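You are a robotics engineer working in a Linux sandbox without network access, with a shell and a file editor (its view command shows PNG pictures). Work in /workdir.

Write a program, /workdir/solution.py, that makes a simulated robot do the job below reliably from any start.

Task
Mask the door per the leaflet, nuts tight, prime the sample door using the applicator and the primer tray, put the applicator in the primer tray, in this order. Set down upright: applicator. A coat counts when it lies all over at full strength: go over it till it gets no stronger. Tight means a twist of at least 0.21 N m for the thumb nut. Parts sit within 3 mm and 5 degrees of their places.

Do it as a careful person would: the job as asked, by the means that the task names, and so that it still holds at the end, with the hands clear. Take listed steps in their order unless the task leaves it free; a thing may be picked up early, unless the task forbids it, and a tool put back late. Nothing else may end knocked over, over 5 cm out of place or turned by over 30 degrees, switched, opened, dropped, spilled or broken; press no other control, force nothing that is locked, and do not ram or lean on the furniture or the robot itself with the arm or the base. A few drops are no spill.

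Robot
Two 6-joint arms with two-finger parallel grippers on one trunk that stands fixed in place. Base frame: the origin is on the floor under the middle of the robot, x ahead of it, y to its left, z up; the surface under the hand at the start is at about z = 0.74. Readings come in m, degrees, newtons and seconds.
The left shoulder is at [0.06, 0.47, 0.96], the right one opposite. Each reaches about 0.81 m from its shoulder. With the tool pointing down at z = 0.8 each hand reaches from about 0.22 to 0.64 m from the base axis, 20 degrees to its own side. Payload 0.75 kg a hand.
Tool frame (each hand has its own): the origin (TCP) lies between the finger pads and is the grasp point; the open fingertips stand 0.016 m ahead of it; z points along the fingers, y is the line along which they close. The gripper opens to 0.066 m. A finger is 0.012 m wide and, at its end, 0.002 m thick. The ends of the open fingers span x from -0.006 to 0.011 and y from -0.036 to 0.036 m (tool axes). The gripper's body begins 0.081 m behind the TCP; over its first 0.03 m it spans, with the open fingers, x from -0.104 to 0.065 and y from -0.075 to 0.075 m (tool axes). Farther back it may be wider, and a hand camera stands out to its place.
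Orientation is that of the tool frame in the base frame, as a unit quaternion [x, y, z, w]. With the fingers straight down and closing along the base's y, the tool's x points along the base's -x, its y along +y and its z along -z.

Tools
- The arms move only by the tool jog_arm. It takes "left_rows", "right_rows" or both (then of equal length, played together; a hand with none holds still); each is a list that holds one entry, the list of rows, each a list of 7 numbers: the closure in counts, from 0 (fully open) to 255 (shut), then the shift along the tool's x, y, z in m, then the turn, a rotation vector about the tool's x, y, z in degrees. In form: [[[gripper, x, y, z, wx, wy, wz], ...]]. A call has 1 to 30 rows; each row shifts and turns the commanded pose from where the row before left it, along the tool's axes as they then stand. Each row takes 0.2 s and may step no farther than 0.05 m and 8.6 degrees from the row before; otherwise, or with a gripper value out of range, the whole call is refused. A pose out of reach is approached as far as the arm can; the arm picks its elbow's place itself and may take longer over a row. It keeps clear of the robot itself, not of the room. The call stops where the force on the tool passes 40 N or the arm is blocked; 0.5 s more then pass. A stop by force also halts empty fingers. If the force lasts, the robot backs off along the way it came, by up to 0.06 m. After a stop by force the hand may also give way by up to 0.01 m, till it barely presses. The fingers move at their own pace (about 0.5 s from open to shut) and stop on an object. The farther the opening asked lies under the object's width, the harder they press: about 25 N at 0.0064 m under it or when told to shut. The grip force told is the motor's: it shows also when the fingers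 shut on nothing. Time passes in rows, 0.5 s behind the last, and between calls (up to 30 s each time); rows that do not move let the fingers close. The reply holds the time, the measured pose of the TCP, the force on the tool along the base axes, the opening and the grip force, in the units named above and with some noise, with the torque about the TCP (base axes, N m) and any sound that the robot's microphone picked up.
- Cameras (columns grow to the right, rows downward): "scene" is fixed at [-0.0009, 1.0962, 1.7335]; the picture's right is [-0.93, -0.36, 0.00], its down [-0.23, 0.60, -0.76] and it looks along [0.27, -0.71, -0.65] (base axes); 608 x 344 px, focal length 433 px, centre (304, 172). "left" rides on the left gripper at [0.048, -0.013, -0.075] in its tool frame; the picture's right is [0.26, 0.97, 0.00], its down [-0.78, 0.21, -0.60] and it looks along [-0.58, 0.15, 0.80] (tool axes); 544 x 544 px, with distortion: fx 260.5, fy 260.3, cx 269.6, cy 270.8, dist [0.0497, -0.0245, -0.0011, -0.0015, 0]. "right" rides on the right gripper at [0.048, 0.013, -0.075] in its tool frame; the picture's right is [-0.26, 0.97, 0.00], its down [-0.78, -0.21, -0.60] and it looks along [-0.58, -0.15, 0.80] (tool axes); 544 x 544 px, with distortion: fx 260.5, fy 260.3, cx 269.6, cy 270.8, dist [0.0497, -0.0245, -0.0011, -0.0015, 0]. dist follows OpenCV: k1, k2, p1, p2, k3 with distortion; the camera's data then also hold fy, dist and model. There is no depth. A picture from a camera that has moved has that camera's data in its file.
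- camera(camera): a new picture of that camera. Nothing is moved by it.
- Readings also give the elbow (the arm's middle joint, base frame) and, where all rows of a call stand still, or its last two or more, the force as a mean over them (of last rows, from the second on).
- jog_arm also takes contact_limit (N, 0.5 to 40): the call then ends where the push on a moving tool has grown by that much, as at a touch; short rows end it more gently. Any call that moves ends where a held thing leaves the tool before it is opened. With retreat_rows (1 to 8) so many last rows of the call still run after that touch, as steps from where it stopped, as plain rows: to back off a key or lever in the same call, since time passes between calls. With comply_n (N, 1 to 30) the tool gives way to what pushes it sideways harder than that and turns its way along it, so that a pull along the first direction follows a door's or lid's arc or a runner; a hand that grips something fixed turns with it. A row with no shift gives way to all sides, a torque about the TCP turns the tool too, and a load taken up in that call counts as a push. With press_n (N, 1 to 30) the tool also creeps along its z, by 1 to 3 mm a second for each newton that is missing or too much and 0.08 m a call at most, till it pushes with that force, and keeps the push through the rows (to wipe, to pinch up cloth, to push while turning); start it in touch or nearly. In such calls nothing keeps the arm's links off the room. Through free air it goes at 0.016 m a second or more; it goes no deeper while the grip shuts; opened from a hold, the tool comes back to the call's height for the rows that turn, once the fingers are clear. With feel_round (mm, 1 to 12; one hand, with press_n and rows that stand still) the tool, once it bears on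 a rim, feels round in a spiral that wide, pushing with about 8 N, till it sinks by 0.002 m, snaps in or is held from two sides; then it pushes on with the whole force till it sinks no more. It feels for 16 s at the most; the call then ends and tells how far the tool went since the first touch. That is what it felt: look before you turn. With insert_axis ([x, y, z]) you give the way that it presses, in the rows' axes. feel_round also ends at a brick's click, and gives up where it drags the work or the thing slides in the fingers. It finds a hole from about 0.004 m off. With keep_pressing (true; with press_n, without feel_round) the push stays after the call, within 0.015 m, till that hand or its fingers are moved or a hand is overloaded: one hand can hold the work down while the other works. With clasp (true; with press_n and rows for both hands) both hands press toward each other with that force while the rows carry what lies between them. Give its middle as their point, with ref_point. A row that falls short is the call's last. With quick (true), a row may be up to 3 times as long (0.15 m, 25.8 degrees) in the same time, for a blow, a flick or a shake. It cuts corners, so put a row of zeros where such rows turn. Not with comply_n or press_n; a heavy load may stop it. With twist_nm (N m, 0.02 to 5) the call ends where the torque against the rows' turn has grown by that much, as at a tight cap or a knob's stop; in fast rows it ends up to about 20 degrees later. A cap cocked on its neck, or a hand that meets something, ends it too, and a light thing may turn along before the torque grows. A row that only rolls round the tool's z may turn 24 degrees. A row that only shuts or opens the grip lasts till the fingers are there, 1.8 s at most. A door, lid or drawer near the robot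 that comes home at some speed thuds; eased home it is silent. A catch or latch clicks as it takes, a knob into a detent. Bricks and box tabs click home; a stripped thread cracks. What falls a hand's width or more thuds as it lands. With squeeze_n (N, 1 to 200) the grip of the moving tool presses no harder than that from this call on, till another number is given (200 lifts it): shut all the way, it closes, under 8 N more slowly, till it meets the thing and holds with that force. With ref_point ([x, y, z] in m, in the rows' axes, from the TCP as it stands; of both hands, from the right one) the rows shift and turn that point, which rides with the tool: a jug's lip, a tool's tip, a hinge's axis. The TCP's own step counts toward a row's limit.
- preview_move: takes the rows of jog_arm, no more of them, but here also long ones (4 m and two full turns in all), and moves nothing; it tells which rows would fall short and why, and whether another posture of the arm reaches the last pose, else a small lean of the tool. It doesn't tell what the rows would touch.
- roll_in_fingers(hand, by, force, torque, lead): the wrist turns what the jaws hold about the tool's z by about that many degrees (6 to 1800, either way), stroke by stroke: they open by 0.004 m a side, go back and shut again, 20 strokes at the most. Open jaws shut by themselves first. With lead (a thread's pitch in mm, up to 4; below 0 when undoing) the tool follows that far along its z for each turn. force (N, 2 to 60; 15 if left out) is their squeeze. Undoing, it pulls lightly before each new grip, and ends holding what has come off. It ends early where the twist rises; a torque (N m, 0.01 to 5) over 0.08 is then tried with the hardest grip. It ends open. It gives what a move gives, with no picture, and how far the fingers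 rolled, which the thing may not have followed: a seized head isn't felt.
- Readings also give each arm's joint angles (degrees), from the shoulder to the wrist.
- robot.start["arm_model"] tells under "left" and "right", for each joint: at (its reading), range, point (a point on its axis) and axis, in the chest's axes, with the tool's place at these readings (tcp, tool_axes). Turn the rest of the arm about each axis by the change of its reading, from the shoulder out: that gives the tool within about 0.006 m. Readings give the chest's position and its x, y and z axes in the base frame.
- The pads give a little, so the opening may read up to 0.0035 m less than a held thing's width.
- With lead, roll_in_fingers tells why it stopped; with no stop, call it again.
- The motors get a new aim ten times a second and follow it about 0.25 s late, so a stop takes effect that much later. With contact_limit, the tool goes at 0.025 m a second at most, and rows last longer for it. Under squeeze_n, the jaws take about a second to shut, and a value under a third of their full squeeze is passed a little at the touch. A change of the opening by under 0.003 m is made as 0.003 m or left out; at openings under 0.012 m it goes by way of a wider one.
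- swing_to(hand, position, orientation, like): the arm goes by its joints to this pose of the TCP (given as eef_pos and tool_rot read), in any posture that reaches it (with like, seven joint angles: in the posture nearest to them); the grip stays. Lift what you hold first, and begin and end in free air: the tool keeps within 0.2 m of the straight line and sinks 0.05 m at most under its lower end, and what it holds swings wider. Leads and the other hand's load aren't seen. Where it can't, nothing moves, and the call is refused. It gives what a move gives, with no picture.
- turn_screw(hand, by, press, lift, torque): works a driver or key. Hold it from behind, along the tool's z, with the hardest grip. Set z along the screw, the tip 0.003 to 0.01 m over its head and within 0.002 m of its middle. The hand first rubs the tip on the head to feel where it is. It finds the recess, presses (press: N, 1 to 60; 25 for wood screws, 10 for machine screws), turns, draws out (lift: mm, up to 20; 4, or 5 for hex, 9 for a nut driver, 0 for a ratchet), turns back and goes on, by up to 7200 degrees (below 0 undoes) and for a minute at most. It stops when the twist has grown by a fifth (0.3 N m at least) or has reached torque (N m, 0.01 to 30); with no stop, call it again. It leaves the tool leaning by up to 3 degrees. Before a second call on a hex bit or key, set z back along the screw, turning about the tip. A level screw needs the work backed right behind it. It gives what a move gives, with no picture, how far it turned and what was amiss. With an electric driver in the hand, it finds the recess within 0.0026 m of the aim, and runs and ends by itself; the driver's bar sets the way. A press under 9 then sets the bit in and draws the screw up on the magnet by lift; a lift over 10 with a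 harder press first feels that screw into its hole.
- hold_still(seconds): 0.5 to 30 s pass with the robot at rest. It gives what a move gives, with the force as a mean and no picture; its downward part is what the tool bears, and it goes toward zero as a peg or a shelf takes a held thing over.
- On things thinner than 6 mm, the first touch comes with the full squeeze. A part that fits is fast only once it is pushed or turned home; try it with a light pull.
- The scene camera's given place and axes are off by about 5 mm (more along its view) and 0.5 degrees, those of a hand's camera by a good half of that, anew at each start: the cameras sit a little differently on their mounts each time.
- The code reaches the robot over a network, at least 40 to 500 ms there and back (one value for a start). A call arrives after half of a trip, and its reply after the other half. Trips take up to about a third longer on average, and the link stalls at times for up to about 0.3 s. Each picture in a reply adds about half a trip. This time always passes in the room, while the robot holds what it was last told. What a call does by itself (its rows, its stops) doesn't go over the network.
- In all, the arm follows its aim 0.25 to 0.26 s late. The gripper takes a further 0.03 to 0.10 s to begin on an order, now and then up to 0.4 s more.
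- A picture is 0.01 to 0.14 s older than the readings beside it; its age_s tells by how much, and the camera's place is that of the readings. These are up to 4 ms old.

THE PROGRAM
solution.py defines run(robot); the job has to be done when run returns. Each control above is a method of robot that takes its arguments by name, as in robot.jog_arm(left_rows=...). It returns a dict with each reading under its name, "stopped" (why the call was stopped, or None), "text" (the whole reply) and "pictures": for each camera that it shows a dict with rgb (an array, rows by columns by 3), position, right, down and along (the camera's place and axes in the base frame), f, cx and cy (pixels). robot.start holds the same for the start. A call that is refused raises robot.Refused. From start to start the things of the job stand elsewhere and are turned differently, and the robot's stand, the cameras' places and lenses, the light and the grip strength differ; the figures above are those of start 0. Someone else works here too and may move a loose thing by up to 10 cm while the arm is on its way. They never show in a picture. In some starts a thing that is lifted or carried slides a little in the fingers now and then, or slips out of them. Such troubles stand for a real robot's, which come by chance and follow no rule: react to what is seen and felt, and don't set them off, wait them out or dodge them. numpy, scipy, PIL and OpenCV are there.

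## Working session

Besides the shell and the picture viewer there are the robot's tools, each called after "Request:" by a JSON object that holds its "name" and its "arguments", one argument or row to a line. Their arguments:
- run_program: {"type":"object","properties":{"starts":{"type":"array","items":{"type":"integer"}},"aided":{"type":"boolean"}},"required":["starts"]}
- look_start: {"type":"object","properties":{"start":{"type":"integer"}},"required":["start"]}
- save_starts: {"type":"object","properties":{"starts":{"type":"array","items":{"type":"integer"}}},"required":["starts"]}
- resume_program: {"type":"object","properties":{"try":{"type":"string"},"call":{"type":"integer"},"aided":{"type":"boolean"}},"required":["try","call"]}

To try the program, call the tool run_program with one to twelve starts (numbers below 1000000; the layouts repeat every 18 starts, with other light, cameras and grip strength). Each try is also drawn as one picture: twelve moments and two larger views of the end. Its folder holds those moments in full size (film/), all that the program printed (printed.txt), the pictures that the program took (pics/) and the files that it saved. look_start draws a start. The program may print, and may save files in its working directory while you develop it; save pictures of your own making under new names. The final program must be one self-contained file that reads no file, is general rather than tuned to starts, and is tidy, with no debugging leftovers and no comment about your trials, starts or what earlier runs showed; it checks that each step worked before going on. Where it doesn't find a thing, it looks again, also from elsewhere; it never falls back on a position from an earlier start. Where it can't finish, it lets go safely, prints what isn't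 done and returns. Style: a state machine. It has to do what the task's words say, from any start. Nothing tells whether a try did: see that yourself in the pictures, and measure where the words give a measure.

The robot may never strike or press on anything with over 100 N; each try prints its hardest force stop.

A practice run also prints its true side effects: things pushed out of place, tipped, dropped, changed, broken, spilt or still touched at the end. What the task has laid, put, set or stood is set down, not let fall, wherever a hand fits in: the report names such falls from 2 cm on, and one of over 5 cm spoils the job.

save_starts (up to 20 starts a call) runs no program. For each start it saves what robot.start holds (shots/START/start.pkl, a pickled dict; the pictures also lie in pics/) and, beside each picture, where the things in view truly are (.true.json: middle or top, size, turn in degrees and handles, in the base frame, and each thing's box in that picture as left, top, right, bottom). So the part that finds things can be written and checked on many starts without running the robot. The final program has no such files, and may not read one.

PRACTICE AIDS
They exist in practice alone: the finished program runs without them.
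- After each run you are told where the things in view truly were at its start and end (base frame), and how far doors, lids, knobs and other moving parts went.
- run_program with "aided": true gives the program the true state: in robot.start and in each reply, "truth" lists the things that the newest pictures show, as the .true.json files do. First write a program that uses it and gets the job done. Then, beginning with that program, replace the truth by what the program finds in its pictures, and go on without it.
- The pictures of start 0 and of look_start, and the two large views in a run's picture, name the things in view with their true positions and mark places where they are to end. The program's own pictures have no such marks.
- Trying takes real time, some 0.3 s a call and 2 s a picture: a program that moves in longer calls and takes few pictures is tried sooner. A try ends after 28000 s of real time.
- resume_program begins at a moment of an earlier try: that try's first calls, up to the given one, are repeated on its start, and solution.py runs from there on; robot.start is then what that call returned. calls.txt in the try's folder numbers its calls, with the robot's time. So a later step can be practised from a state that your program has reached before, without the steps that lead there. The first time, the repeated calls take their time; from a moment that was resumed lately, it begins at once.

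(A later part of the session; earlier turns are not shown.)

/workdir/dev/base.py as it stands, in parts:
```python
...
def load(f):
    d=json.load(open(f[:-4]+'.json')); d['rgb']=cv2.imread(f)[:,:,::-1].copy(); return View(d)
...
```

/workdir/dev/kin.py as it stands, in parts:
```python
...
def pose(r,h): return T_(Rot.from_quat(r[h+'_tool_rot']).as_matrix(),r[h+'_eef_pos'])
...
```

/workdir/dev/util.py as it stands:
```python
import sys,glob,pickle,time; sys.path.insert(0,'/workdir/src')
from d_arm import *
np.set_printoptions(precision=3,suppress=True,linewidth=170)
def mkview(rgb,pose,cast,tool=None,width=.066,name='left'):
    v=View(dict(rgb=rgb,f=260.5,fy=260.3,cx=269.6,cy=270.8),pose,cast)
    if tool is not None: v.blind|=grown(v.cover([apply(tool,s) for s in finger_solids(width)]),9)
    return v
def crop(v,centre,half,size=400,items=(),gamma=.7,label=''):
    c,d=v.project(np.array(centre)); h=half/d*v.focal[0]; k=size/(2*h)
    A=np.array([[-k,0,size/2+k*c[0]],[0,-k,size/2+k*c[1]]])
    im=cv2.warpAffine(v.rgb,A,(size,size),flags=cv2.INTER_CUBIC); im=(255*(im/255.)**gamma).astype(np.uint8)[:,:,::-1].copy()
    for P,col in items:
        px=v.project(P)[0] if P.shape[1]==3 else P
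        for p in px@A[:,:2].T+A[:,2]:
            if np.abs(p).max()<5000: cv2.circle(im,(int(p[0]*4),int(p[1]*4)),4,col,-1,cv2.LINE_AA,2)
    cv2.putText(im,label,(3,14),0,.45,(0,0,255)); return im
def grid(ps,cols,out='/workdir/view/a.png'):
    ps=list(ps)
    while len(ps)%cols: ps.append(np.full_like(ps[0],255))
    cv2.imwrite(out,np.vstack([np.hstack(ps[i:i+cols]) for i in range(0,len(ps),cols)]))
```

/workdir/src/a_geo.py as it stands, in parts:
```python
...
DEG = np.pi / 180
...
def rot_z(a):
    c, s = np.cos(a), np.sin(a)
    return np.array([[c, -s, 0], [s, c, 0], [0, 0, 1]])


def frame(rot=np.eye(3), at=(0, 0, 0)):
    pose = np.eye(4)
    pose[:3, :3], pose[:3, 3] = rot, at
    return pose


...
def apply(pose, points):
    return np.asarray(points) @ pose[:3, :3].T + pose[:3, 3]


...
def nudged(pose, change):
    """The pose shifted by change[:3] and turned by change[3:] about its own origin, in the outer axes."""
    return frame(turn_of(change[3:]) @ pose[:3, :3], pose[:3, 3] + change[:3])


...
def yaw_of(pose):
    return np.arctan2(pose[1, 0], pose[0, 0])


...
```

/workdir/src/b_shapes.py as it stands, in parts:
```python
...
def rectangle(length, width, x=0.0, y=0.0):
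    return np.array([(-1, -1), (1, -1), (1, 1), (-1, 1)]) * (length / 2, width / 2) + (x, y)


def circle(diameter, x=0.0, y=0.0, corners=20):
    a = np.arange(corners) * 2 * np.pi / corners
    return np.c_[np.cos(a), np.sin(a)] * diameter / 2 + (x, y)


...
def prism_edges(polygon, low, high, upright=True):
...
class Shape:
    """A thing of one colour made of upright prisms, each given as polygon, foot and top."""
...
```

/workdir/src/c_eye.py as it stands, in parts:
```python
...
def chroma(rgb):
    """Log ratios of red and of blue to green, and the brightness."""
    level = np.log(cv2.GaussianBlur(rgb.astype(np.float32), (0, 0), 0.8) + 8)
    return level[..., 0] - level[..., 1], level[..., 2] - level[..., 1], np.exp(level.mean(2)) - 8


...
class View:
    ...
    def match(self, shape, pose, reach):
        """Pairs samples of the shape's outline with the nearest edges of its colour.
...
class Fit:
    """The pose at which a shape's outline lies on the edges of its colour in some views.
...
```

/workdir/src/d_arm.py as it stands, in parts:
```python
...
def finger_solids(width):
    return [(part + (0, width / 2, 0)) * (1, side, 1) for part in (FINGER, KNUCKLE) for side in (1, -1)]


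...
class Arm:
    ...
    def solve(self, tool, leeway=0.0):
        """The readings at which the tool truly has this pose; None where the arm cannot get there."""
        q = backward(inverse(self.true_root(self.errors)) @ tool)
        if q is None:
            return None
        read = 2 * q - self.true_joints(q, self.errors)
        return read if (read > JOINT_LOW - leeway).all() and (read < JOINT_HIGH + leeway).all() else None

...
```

View /workdir/view/a.png

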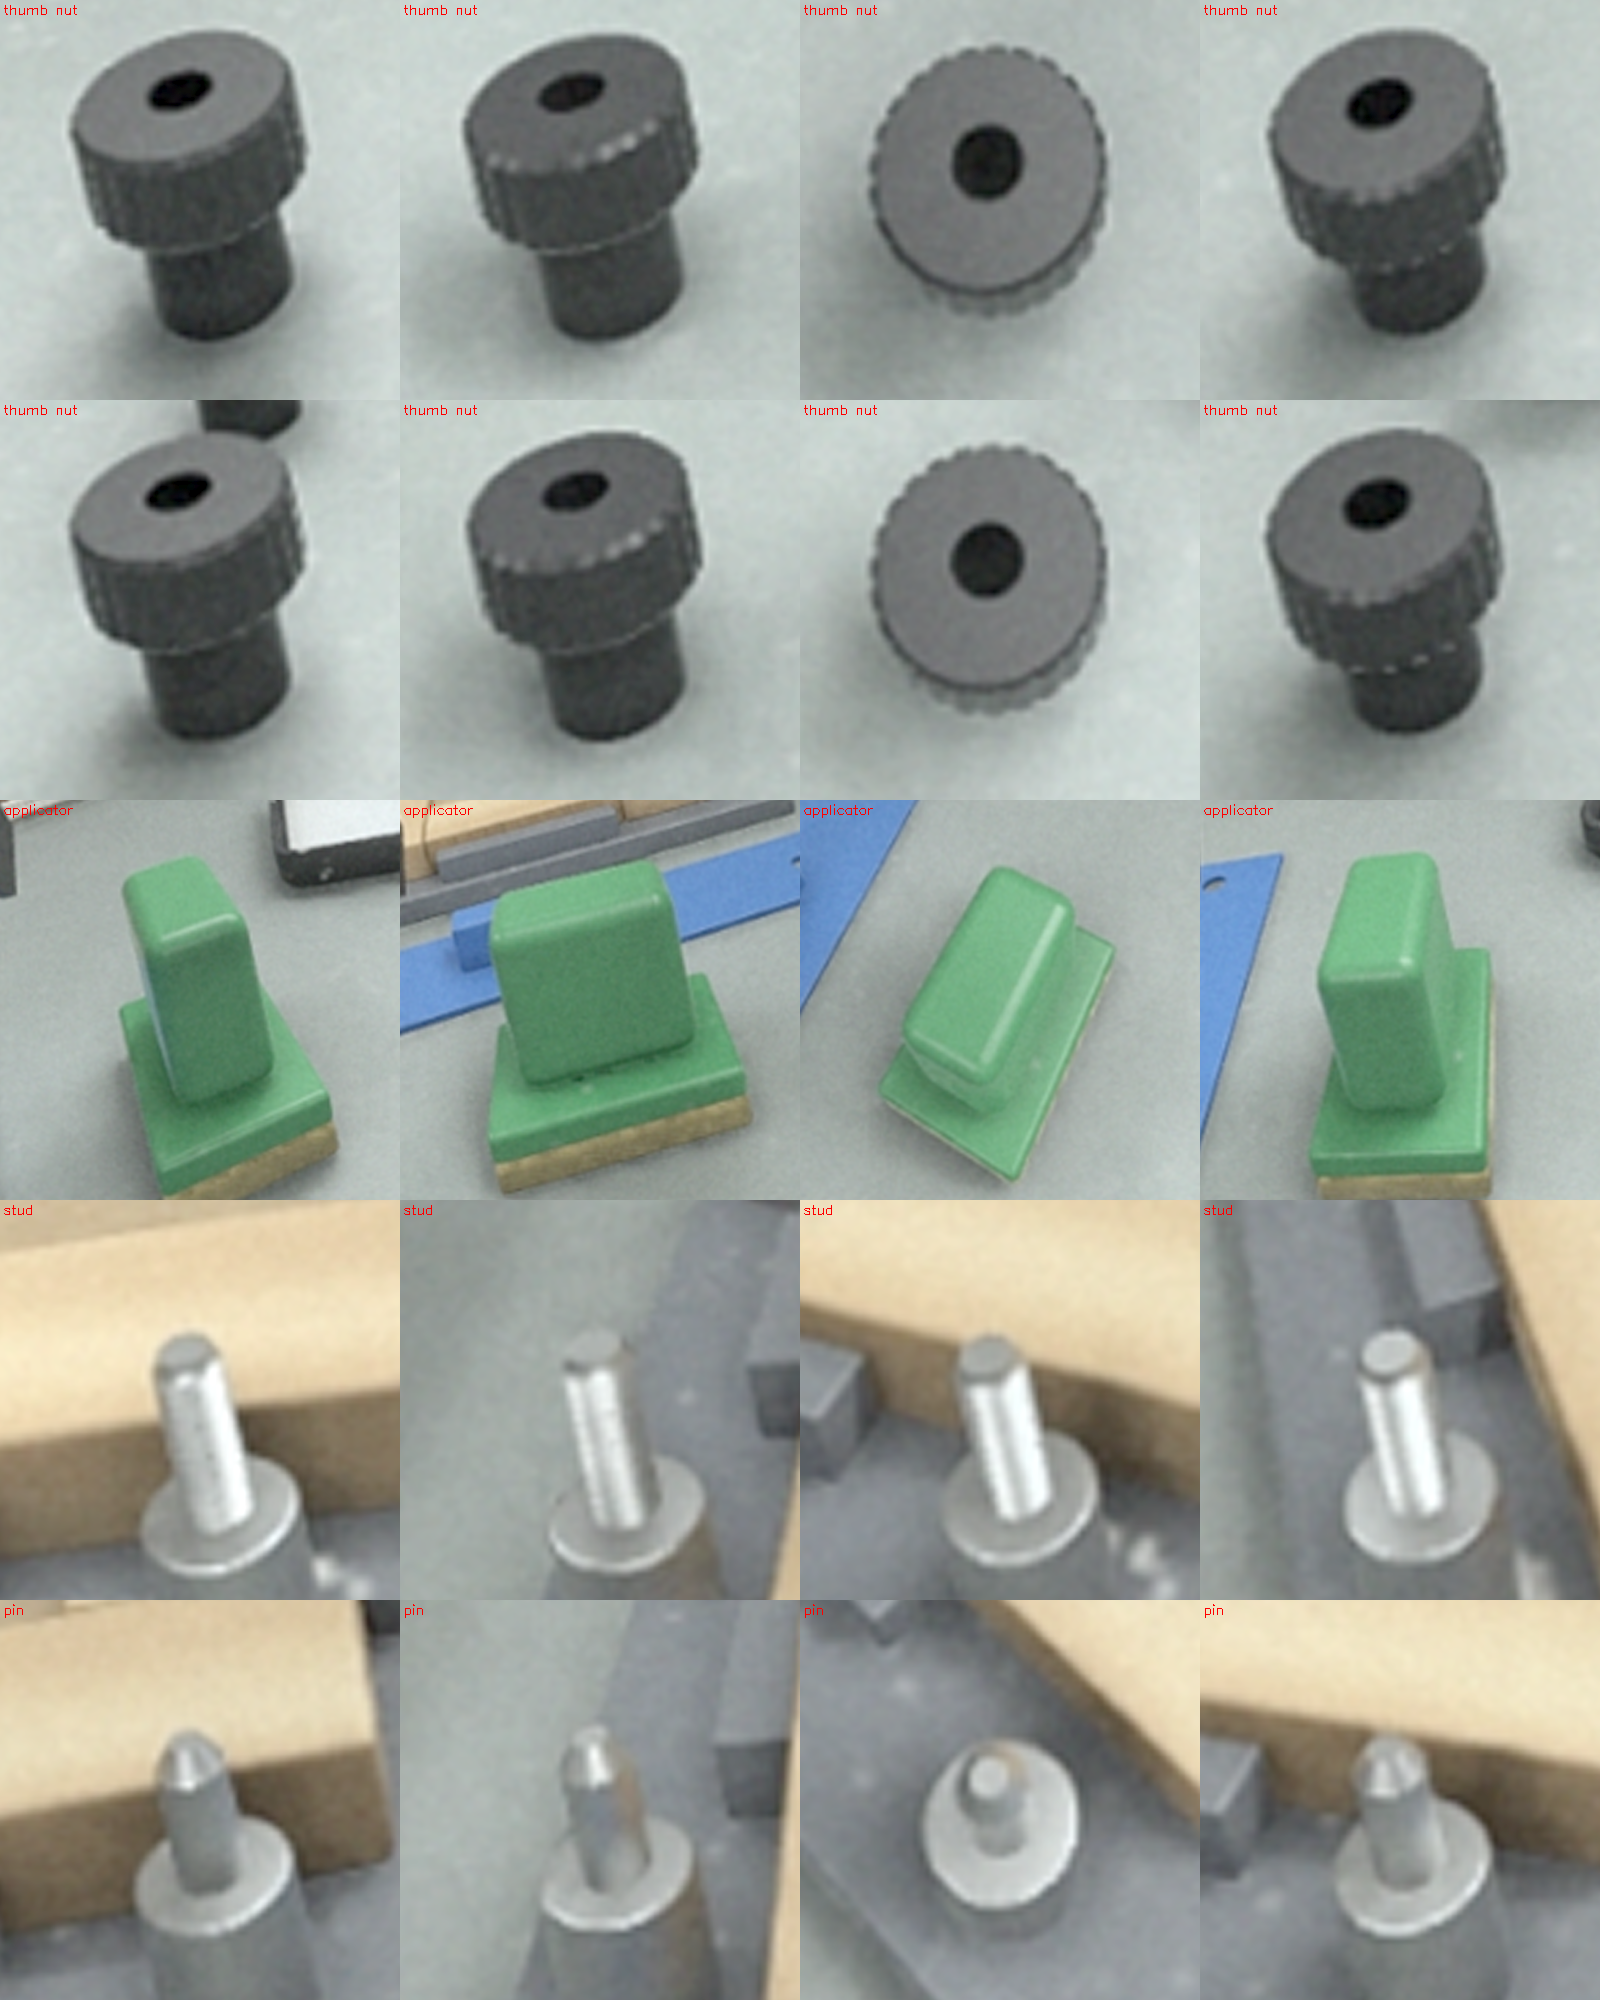

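```bash
cd /workdir/dev; cat > t8.py <<'E'
from util import *
from scipy.optimize import minimize
def rounded(l,w,r):
    return np.array([(sx*(l/2-r)+r*np.cos(a),sy*(w/2-r)+r*np.sin(a)) for k,(sx,sy) in enumerate(((1,1),(-1,1),(-1,-1),(1,-1))) for a in (k+np.array([0,.5,1]))*np.pi/2])
M={'thumb nut':([28,16,16,28],lambda p:Shape('black',[(circle(p[0]),p[2],p[3]),(circle(p[1]),0,p[2])])),
'applicator':([60,40,8,16,45,22,58],lambda p:Shape('green',[(rectangle(p[0],p[1]),p[2],p[3]),(rounded(p[4],p[5],.004),p[3],p[6]-.001)])),
'end shield':([244,50,3,56,14,21,108,9],lambda p:Shape('blue',[(rectangle(p[0],p[1]),0,p[2]),(rectangle(p[3],p[4]),p[2],p[5])],[circle(p[7],s*p[6]) for s in(1,-1)])),
'side shield':([250,77,3,6,58,14,22,21.5,24.5,9],lambda p:Shape('orange',[(rectangle(p[0],p[1]),p[2],p[3]),(rectangle(p[4],p[5],0,-p[7]),p[3],p[6])],[circle(p[9],s*.1,p[8]) for s in(1,0,-1)]))}
ims=[]
for s in (3,7):
  out=pickle.load(open(f'../runs/009_start{s}/log.pkl','rb')); G={}
  for o in out: G.setdefault((o[0],tuple(o[1]),o[2]),[]).append(mkview(o[4],o[5],o[6],o[7]))
  for (name,c,yaw),V in G.items():
    if name not in M: continue
    p0,mk=M[name]; p=np.array(p0)/1000; sh=mk(p); sp=[.01,.01,.0004,.002,.002,.1 if name!='thumb nut' else 1e-4]
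    for v in V: l=chroma(v.rgb)[2]; v.masks['black']=l<95 if name=='thumb nut' else v.masks['black']
    f=max((Fit(sh,frame(rot_z(yaw*DEG+k*np.pi/2),(c[0],c[1],0)),V,sp,(8,4,3)) for k in range(4)),key=lambda f:f.count)
    for it in range(3):
        # linearised parameter fit: move matched places with the parameters
        sh=mk(p); base=np.concatenate([sh.edges]+sh.holes)[:,0]; ms=[v.match(sh,f.pose,3) for v in V]; r,J=(np.concatenate(x) for x in zip(*map(f.misfit,V,ms)))
        from scipy.spatial import cKDTree
        idx=cKDTree(base).query(np.concatenate([m[0] for m in ms]))[1]; cols=[]
        for e in np.eye(len(p)):
            for h in (1e-7,-1e-7):
                s2=mk(p+h*e); b2=np.concatenate([s2.edges]+s2.holes)[:,0]
                if len(b2)==len(base): break
            cols.append((J[:,:3]*((b2-base)[idx]@f.pose[:3,:3].T)).sum(1)/h if len(b2)==len(base) else r*0)
        A=np.c_[J,np.array(cols).T]; w=1/(.25+r*r); x=-np.linalg.solve(A.T@(A*w[:,None])+np.diag(1/np.r_[sp,[.002]*len(p)]**2),A.T@(w*r)); p=p+x[6:]; f.pose=nudged(f.pose,x[:6])
    print(s,name,len(V),'n',f.count,'%.2f'%f.share,'rms %.2f'%r[np.abs(r)<1.2].std(),np.round(p*1000,1),'dpos',np.round((f.pose[:3,3]-np.r_[c[:2],0])*1000,1),'yaw %.1f'%((yaw_of(f.pose)/DEG-yaw+45)%90-45))
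    if s==7 and name!='thumb nut':
        for v in V[:3]: ims.append(crop(v,f.pose[:3,3]+(0,0,.02),.06,530,[(apply(f.pose,np.concatenate(mk(p).solids)),(0,0,255))],1))
grid(ims[:6]+ims[-3:],3)
E
python3 t8.py
```

```text
3 end shield 4 n 505 0.67 rms 0.22 [243.4  49.8   1.1  55.6  16.8  17.9 107.7   8.4] dpos [ 0.5 -0.4  2.4] yaw -0.5
3 side shield 4 n 537 0.63 rms 0.29 [249.7  76.9   3.8   6.   58.4  13.6  21.5  20.7  24.3   8.4] dpos [0.2 0.4 0.7] yaw 0.2
3 end shield 4 n 579 0.78 rms 0.24 [244.6  49.9   1.4  54.8  13.7  19.3 108.5   8.8] dpos [-0.1 -0.1  2.1] yaw -0.0
3 side shield 4 n 554 0.65 rms 0.29 [249.9  77.2   2.9   6.   58.8  13.5  21.5  20.5  24.7   8.7] dpos [1.4 0.6 1. ] yaw -0.2
3 thumb nut 4 n 84 0.57 rms 0.28 [27.6 17.4 16.7 27. ] dpos [-0.5 -0.3  1.9] yaw 0.0
3 thumb nut 4 n 117 0.80 rms 0.26 [27.6 17.4 16.4 26.9] dpos [-0.1  0.1  1.8] yaw 0.0
3 applicator 4 n 199 0.59 rms 0.38 [59.1 39.  10.3 16.3 44.3 21.8 58.2] dpos [-0.4 -1.2  1.2] yaw -0.1
7 end shield 4 n 478 0.64 rms 0.21 [244.   49.9   0.5  55.5  17.   17.8 108.2   8.7] dpos [0.1 0.1 2.8] yaw 0.4
7 side shield 4 n 556 0.65 rms 0.25 [250.2  77.    3.4   6.   58.9  13.5  21.5  20.5  24.3   8.5] dpos [0.6 0.5 0.6] yaw 0.3
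7 end shield 4 n 587 0.81 rms 0.22 [243.7  49.7   2.3  55.1  14.7  19.5 108.5   9.3] dpos [-0.4  0.3  1.6] yaw 0.3
7 side shield 4 n 605 0.71 rms 0.26 [250.8  77.2   3.6   5.7  58.6  13.5  21.5  20.5  24.4   8.3] dpos [0.5 1.1 1.1] yaw 0.2
7 thumb nut 4 n 107 0.75 rms 0.38 [27.8 17.6 16.7 27.1] dpos [-0.5 -0.2  1.8] yaw -0.0
7 thumb nut 4 n 105 0.72 rms 0.38 [27.7 17.5 16.6 27.1] dpos [-0.1  0.   1.5] yaw -0.0
7 applicator 4 n 245 0.70 rms 0.41 [59.2 39.4 10.3 16.1 43.4 22.4 57.8] dpos [ 0.  -0.1  0. ] yaw -0.4
```

View /workdir/view/a.png

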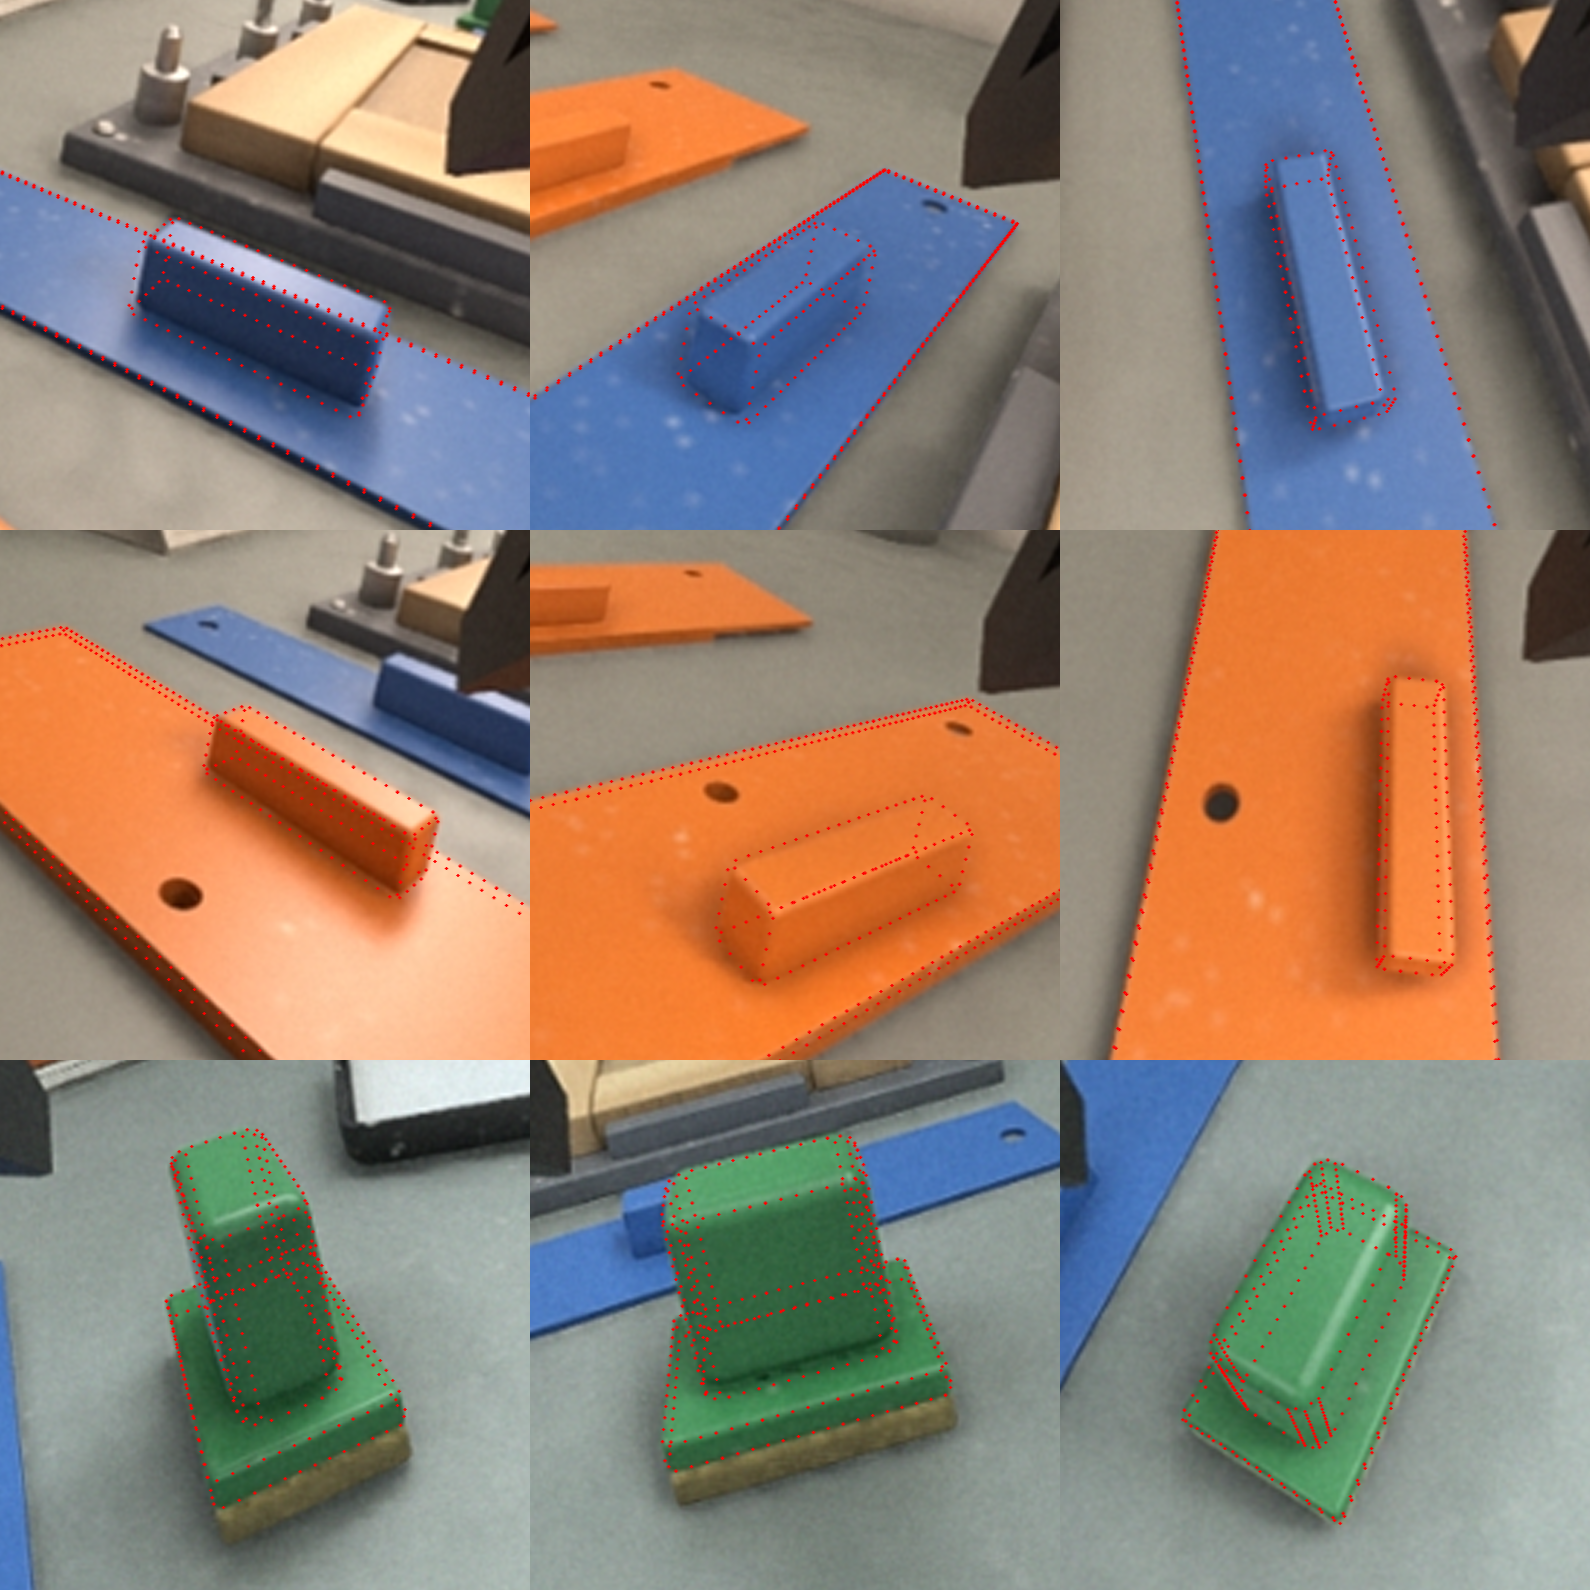

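```bash
cd /workdir/dev; cat > t9.py <<'E'
from util import *
out=pickle.load(open('../runs/006_start3/log.pkl','rb'))[1]
cast=np.array([0,0,140]); ims=[]
def boxpts(x0,x1,y0,y1,z0,z1): return prism_edges(np.array([(x0,y0),(x1,y0),(x1,y1),(x0,y1)]),z0,z1)[:,0]
parts=[boxpts(-.104,-.03,-.026,.026,-.150,-.081),boxpts(.03,.065,-.005,.03,-.105,-.07),boxpts(-.024,.024,-.075,.075,-.105,-.081),boxpts(-.03,.03,-.03,.03,-.22,-.105)]
for rgb,pose,tool,read in out[:5]:
    v=mkview(rgb,pose,cast); v.rgb=rgb
    ims.append(crop(v,apply(tool,(0,0,-.09)),.14,530,[(apply(tool,p),(0,0,255)) for p in parts]+[(apply(tool,p),(0,255,0)) for p in finger_solids(.066)],.5))
o=[o for o in pickle.load(open('../runs/009_start7/log.pkl','rb')) if o[0]=='primer tray']
v=mkview(o[0][4],o[0][5],o[0][6]); v.rgb=o[0][4]; T=frame(rot_z(o[0][2]*DEG),(*o[0][1][:2],0))
ims.append(crop(v,T[:3,3],.09,530,[(apply(T,boxpts(-.055,.055,-.05,.05,0,.018)),(0,0,255)),(apply(T,boxpts(-.052,.052,-.047,.047,.004,.0041)),(255,0,0))],1))
grid(ims,3)
E
python3 t9.py
```

```text
(no output)
```

View /workdir/view/a.png

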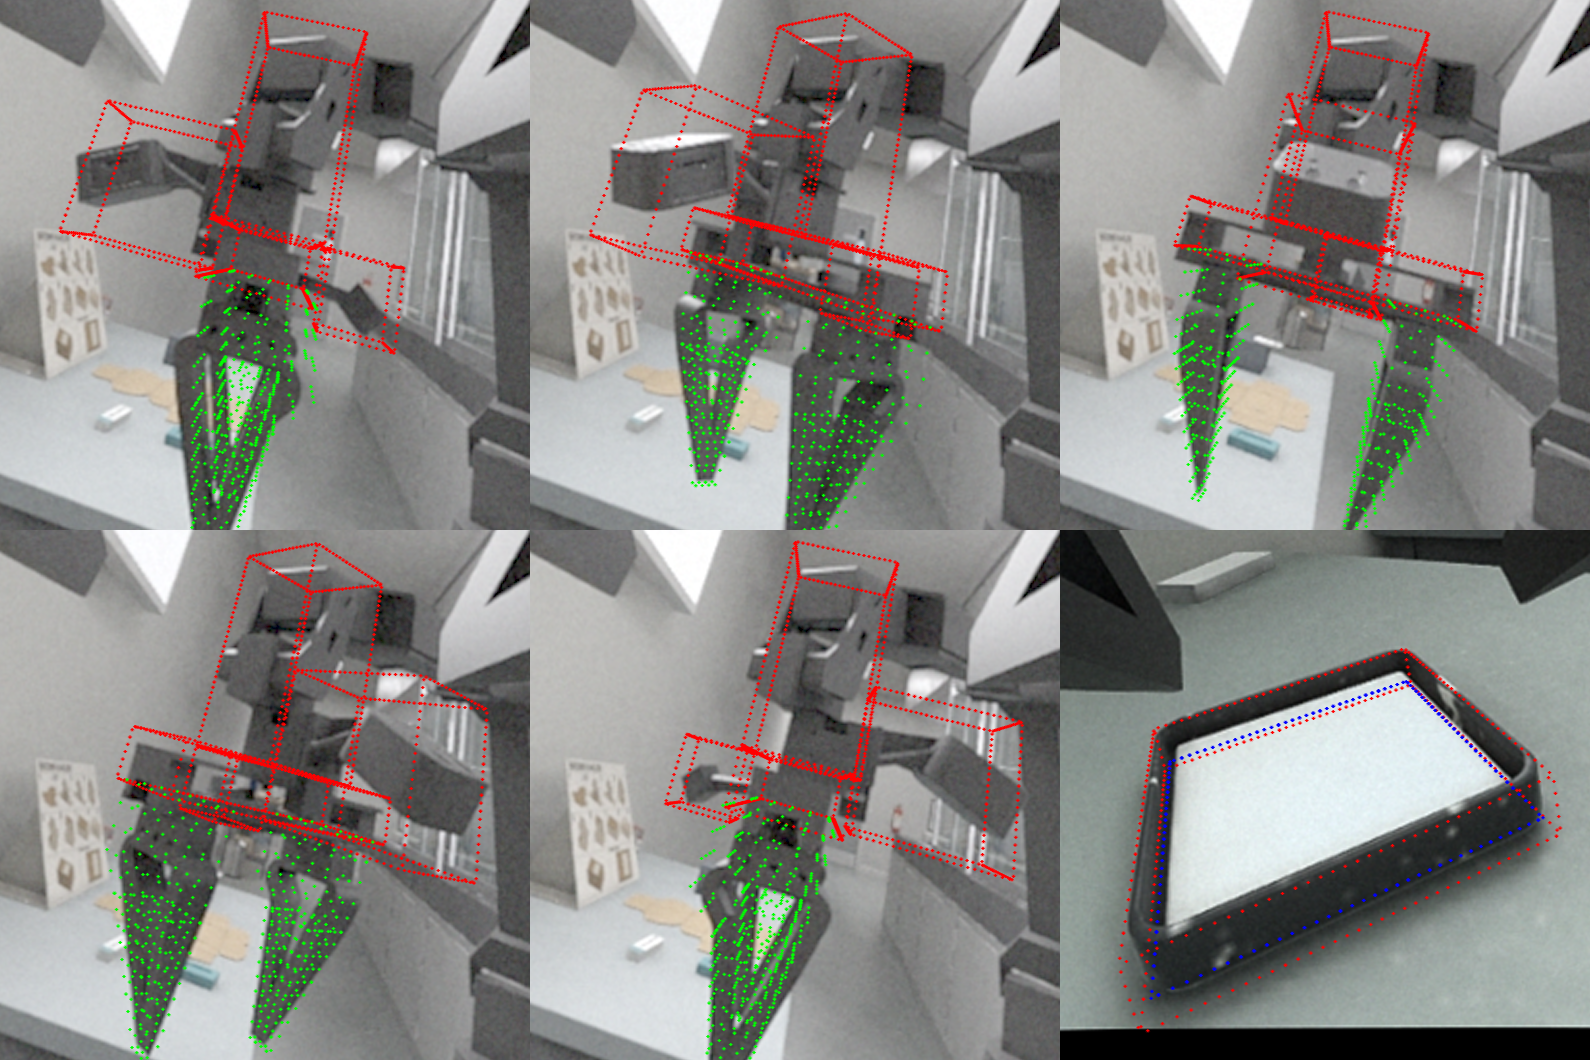

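```bash
cd /workdir; ls; ls src dev; cat src/a_geo.py; cat src/b_shapes.py
```

```text
dev
mont.py
pics
runs
shots
solution.py
src
start0
view
dev:
base.py
cal.pkl
cam.pkl
e2.py
e3.py
e4.py
kin.py
m1.py
m10.py
m11.py
m12.py
m13.py
m14.py
m15.py
m2.py
m3.py
m4.py
m5.py
m6.py
m7.py
m8.py
m9.py
mk.sh
mk2.sh
plot.py
t1.py
t2.py
t3.py
t4.py
t5.py
t6.py
t7.py
t8.py
t9.py
util.py
vis.py
x1.py
x2.py
x3.py
x4.py
x_cal.py

src:
a_geo.py
b_shapes.py
c_eye.py
d_arm.py
"""Masks the sample door, tightens the thumb nuts, primes the panel and puts the applicator in the tray.

Lengths are in metres, angles in radians. The work frame has its origin on the table under the middle of
the door, x away from the robot, y to its left and z up.
"""
import itertools

import cv2
import numpy as np
from scipy.optimize import least_squares
from scipy.spatial.transform import Rotation

DEG = np.pi / 180
UP = np.array([0.0, 0.0, 1.0])


class Trouble(Exception):
    """A step did not work out."""


# ---------------------------------------------------------------- geometry

def rot_x(a):
    c, s = np.cos(a), np.sin(a)
    return np.array([[1, 0, 0], [0, c, -s], [0, s, c]])


def rot_y(a):
    c, s = np.cos(a), np.sin(a)
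    return np.array([[c, 0, s], [0, 1, 0], [-s, 0, c]])


def rot_z(a):
    c, s = np.cos(a), np.sin(a)
    return np.array([[c, -s, 0], [s, c, 0], [0, 0, 1]])


def frame(rot=np.eye(3), at=(0, 0, 0)):
    pose = np.eye(4)
    pose[:3, :3], pose[:3, 3] = rot, at
    return pose


def inverse(pose):
    return frame(pose[:3, :3].T, -pose[:3, :3].T @ pose[:3, 3])


def apply(pose, points):
    return np.asarray(points) @ pose[:3, :3].T + pose[:3, 3]


def turn_of(vector):
    return cv2.Rodrigues(np.asarray(vector, float))[0]


def vector_of(rot):
    return Rotation.from_matrix(rot).as_rotvec()


def nudged(pose, change):
    """The pose shifted by change[:3] and turned by change[3:] about its own origin, in the outer axes."""
    return frame(turn_of(change[3:]) @ pose[:3, :3], pose[:3, 3] + change[:3])


def change_of(start, end):
    return np.r_[end[:3, 3] - start[:3, 3], vector_of(end[:3, :3] @ start[:3, :3].T)]


def shifted(pose, by):
    return frame(pose[:3, :3], pose[:3, 3] + by)


def yaw_of(pose):
    return np.arctan2(pose[1, 0], pose[0, 0])


def unit(vector):
    return vector / np.linalg.norm(vector, axis=-1, keepdims=True)


def pointing(heading, lean=0.0, bank=0.0):
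    """Tool axes: fingers down, leaning toward the heading, with the camera on the side they come from."""
    return rot_z(heading) @ rot_y(-lean) @ rot_x(bank) @ np.diag([-1.0, 1.0, -1.0])


# ---------------------------------------------------------------- kinematics, from the shoulder

UPPER_ARM, FOREARM, HAND_LENGTH = np.array([0.0595, 0.0, 0.3]), 0.3, 0.1998
UPPER_LENGTH, UPPER_BEND = np.linalg.norm(UPPER_ARM), np.arctan2(UPPER_ARM[0], UPPER_ARM[2])
JOINT_LOW = np.array([-120, -95, 28, -160, 14, -165]) * DEG
JOINT_HIGH = np.array([120, 66, 160, 160, 120, 165]) * DEG


def linkage(q):
    """The tool's pose, and a point on and the direction of each joint's axis."""
    r0 = rot_z(q[0])
    r1 = r0 @ rot_y(q[1])
    r2 = r1 @ rot_y(q[2])
    r3 = r2 @ rot_z(q[3])
    r4 = r3 @ rot_y(q[4])
    elbow = r1 @ UPPER_ARM
    wrist = elbow + FOREARM * r2[:, 2]
    points = np.array([np.zeros(3), np.zeros(3), elbow, wrist, wrist, wrist])
    axes = np.array([UP, r0[:, 1], r0[:, 1], r2[:, 2], r3[:, 1], r4[:, 2]])
    return frame(r4 @ rot_z(q[5]), wrist + HAND_LENGTH * r4[:, 2]), points, axes


def forward(q):
    return linkage(q)[0]


def jacobian(q):
    tool, points, axes = linkage(q)
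    return np.vstack([np.cross(axes, tool[:3, 3] - points).T, axes.T])


def backward(tool):
    """The joint angles for a pose of the tool, elbow up; None where it is too far."""
    wrist = tool[:3, 3] - HAND_LENGTH * tool[:3, 2]
    span = np.linalg.norm(wrist)
    if not 0.05 < span < UPPER_LENGTH + FOREARM:
        return None
    lift = np.arccos((UPPER_LENGTH ** 2 + span ** 2 - FOREARM ** 2) / (2 * UPPER_LENGTH * span))
    bend = np.arccos((span ** 2 - UPPER_LENGTH ** 2 - FOREARM ** 2) / (2 * UPPER_LENGTH * FOREARM))
    q0 = np.arctan2(wrist[1], wrist[0])
    q1 = np.arctan2(np.hypot(wrist[0], wrist[1]), wrist[2]) - lift - UPPER_BEND
    q2 = bend + UPPER_BEND
    m = (rot_z(q0) @ rot_y(q1 + q2)).T @ tool[:3, :3]
    return np.array([q0, q1, q2, np.arctan2(m[1, 2], m[0, 2]), np.arccos(np.clip(m[2, 2], -1, 1)),
                     np.arctan2(m[2, 1], -m[2, 0])])


def gravity_load(q):
    """Roughly the torque of the arm's own weight at each joint."""
    tool, points, axes = linkage(q)
    centres = np.array([points[2] / 2, (points[2] + points[3]) / 2, points[3] + 0.08 * tool[:3, 2]])
    carried = np.array([[7.8, 6.9, 7.8]] * 2 + [[0, 6.9, 7.8]] + [[0, 0, 7.8]] * 3)
    lever = carried @ centres - carried.sum(1)[:, None] * points
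    return lever[:, 0] * axes[:, 1] - lever[:, 1] * axes[:, 0]
from a_geo import *


# ---------------------------------------------------------------- shapes

def rectangle(length, width, x=0.0, y=0.0):
    return np.array([(-1, -1), (1, -1), (1, 1), (-1, 1)]) * (length / 2, width / 2) + (x, y)


def circle(diameter, x=0.0, y=0.0, corners=20):
    a = np.arange(corners) * 2 * np.pi / corners
    return np.c_[np.cos(a), np.sin(a)] * diameter / 2 + (x, y)


def edge(start, end, outward, face_a, face_b):
    """Samples along an edge: place, direction, the side away from the colour, and its two faces' normals."""
    count = max(1, int(np.linalg.norm(end - start) / 0.003))
    places = start + np.outer((np.arange(count) + 0.5) / count, end - start)
    return np.array([(p, unit(end - start), outward, face_a, face_b) for p in places])


def sides(polygon):
    """Each side of a polygon as its ends and its outward normal; a clockwise polygon is a hole."""
    ends = np.c_[polygon, np.zeros(len(polygon))]
    return [(a, b, unit(np.cross(b - a, UP))) for a, b in zip(ends, np.roll(ends, -1, 0))]


def prism_edges(polygon, low, high, upright=True):
    walls = sides(polygon)
    found = []
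    for (a, b, out), (_, _, before) in zip(walls, walls[-1:] + walls[:-1]):
        found.append(edge(a + high * UP, b + high * UP, out + UP, out, UP))
        found.append(edge(a + low * UP, b + low * UP, out - UP, out, -UP))
        if upright:
            found.append(edge(a + low * UP, a + high * UP, out + before, out, before))
    return np.concatenate(found)


def flat_edges(polygon, height):
    return np.concatenate([edge(a + height * UP, b + height * UP, out, UP, -UP) for a, b, out in sides(polygon)])


class Shape:
    """A thing of one colour made of upright prisms, each given as polygon, foot and top."""

    def __init__(self, colour, prisms, holes=(), edges=None, lines=None):
        self.colour, self.prisms = colour, prisms
        outer = [prism_edges(*p) for p in prisms]
        self.solids = [e[:, 0] for e in outer]
        self.edges = np.concatenate(outer) if edges is None else edges
        self.holes = [prism_edges(h[::-1], *prisms[0][1:], upright=False) for h in holes]
        self.lines = lines
        self.points = np.concatenate([s[::max(1, len(s) // 120)] for s in self.solids])
        self.boxes = [(np.r_[p.min(0), low], np.r_[p.max(0), high]) for p, low, high in prisms]
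        self.height = max(high for _, _, high in prisms)


DOOR_TOP, PANEL_TOP, PLATE = 0.030, 0.027, 0.003
PANEL = np.array([0.090, 0.150])
POST_X, PIN_Y, PIN_TOP, STUD_TOP = 0.108, 0.100, 0.0465, 0.050
DOOR = Shape('wood', [(rectangle(0.180, 0.240), 0.012, DOOR_TOP)],
             edges=flat_edges(rectangle(0.179, 0.239), DOOR_TOP),
             lines=flat_edges(rectangle(*PANEL + 0.0005)[::-1], DOOR_TOP))
```

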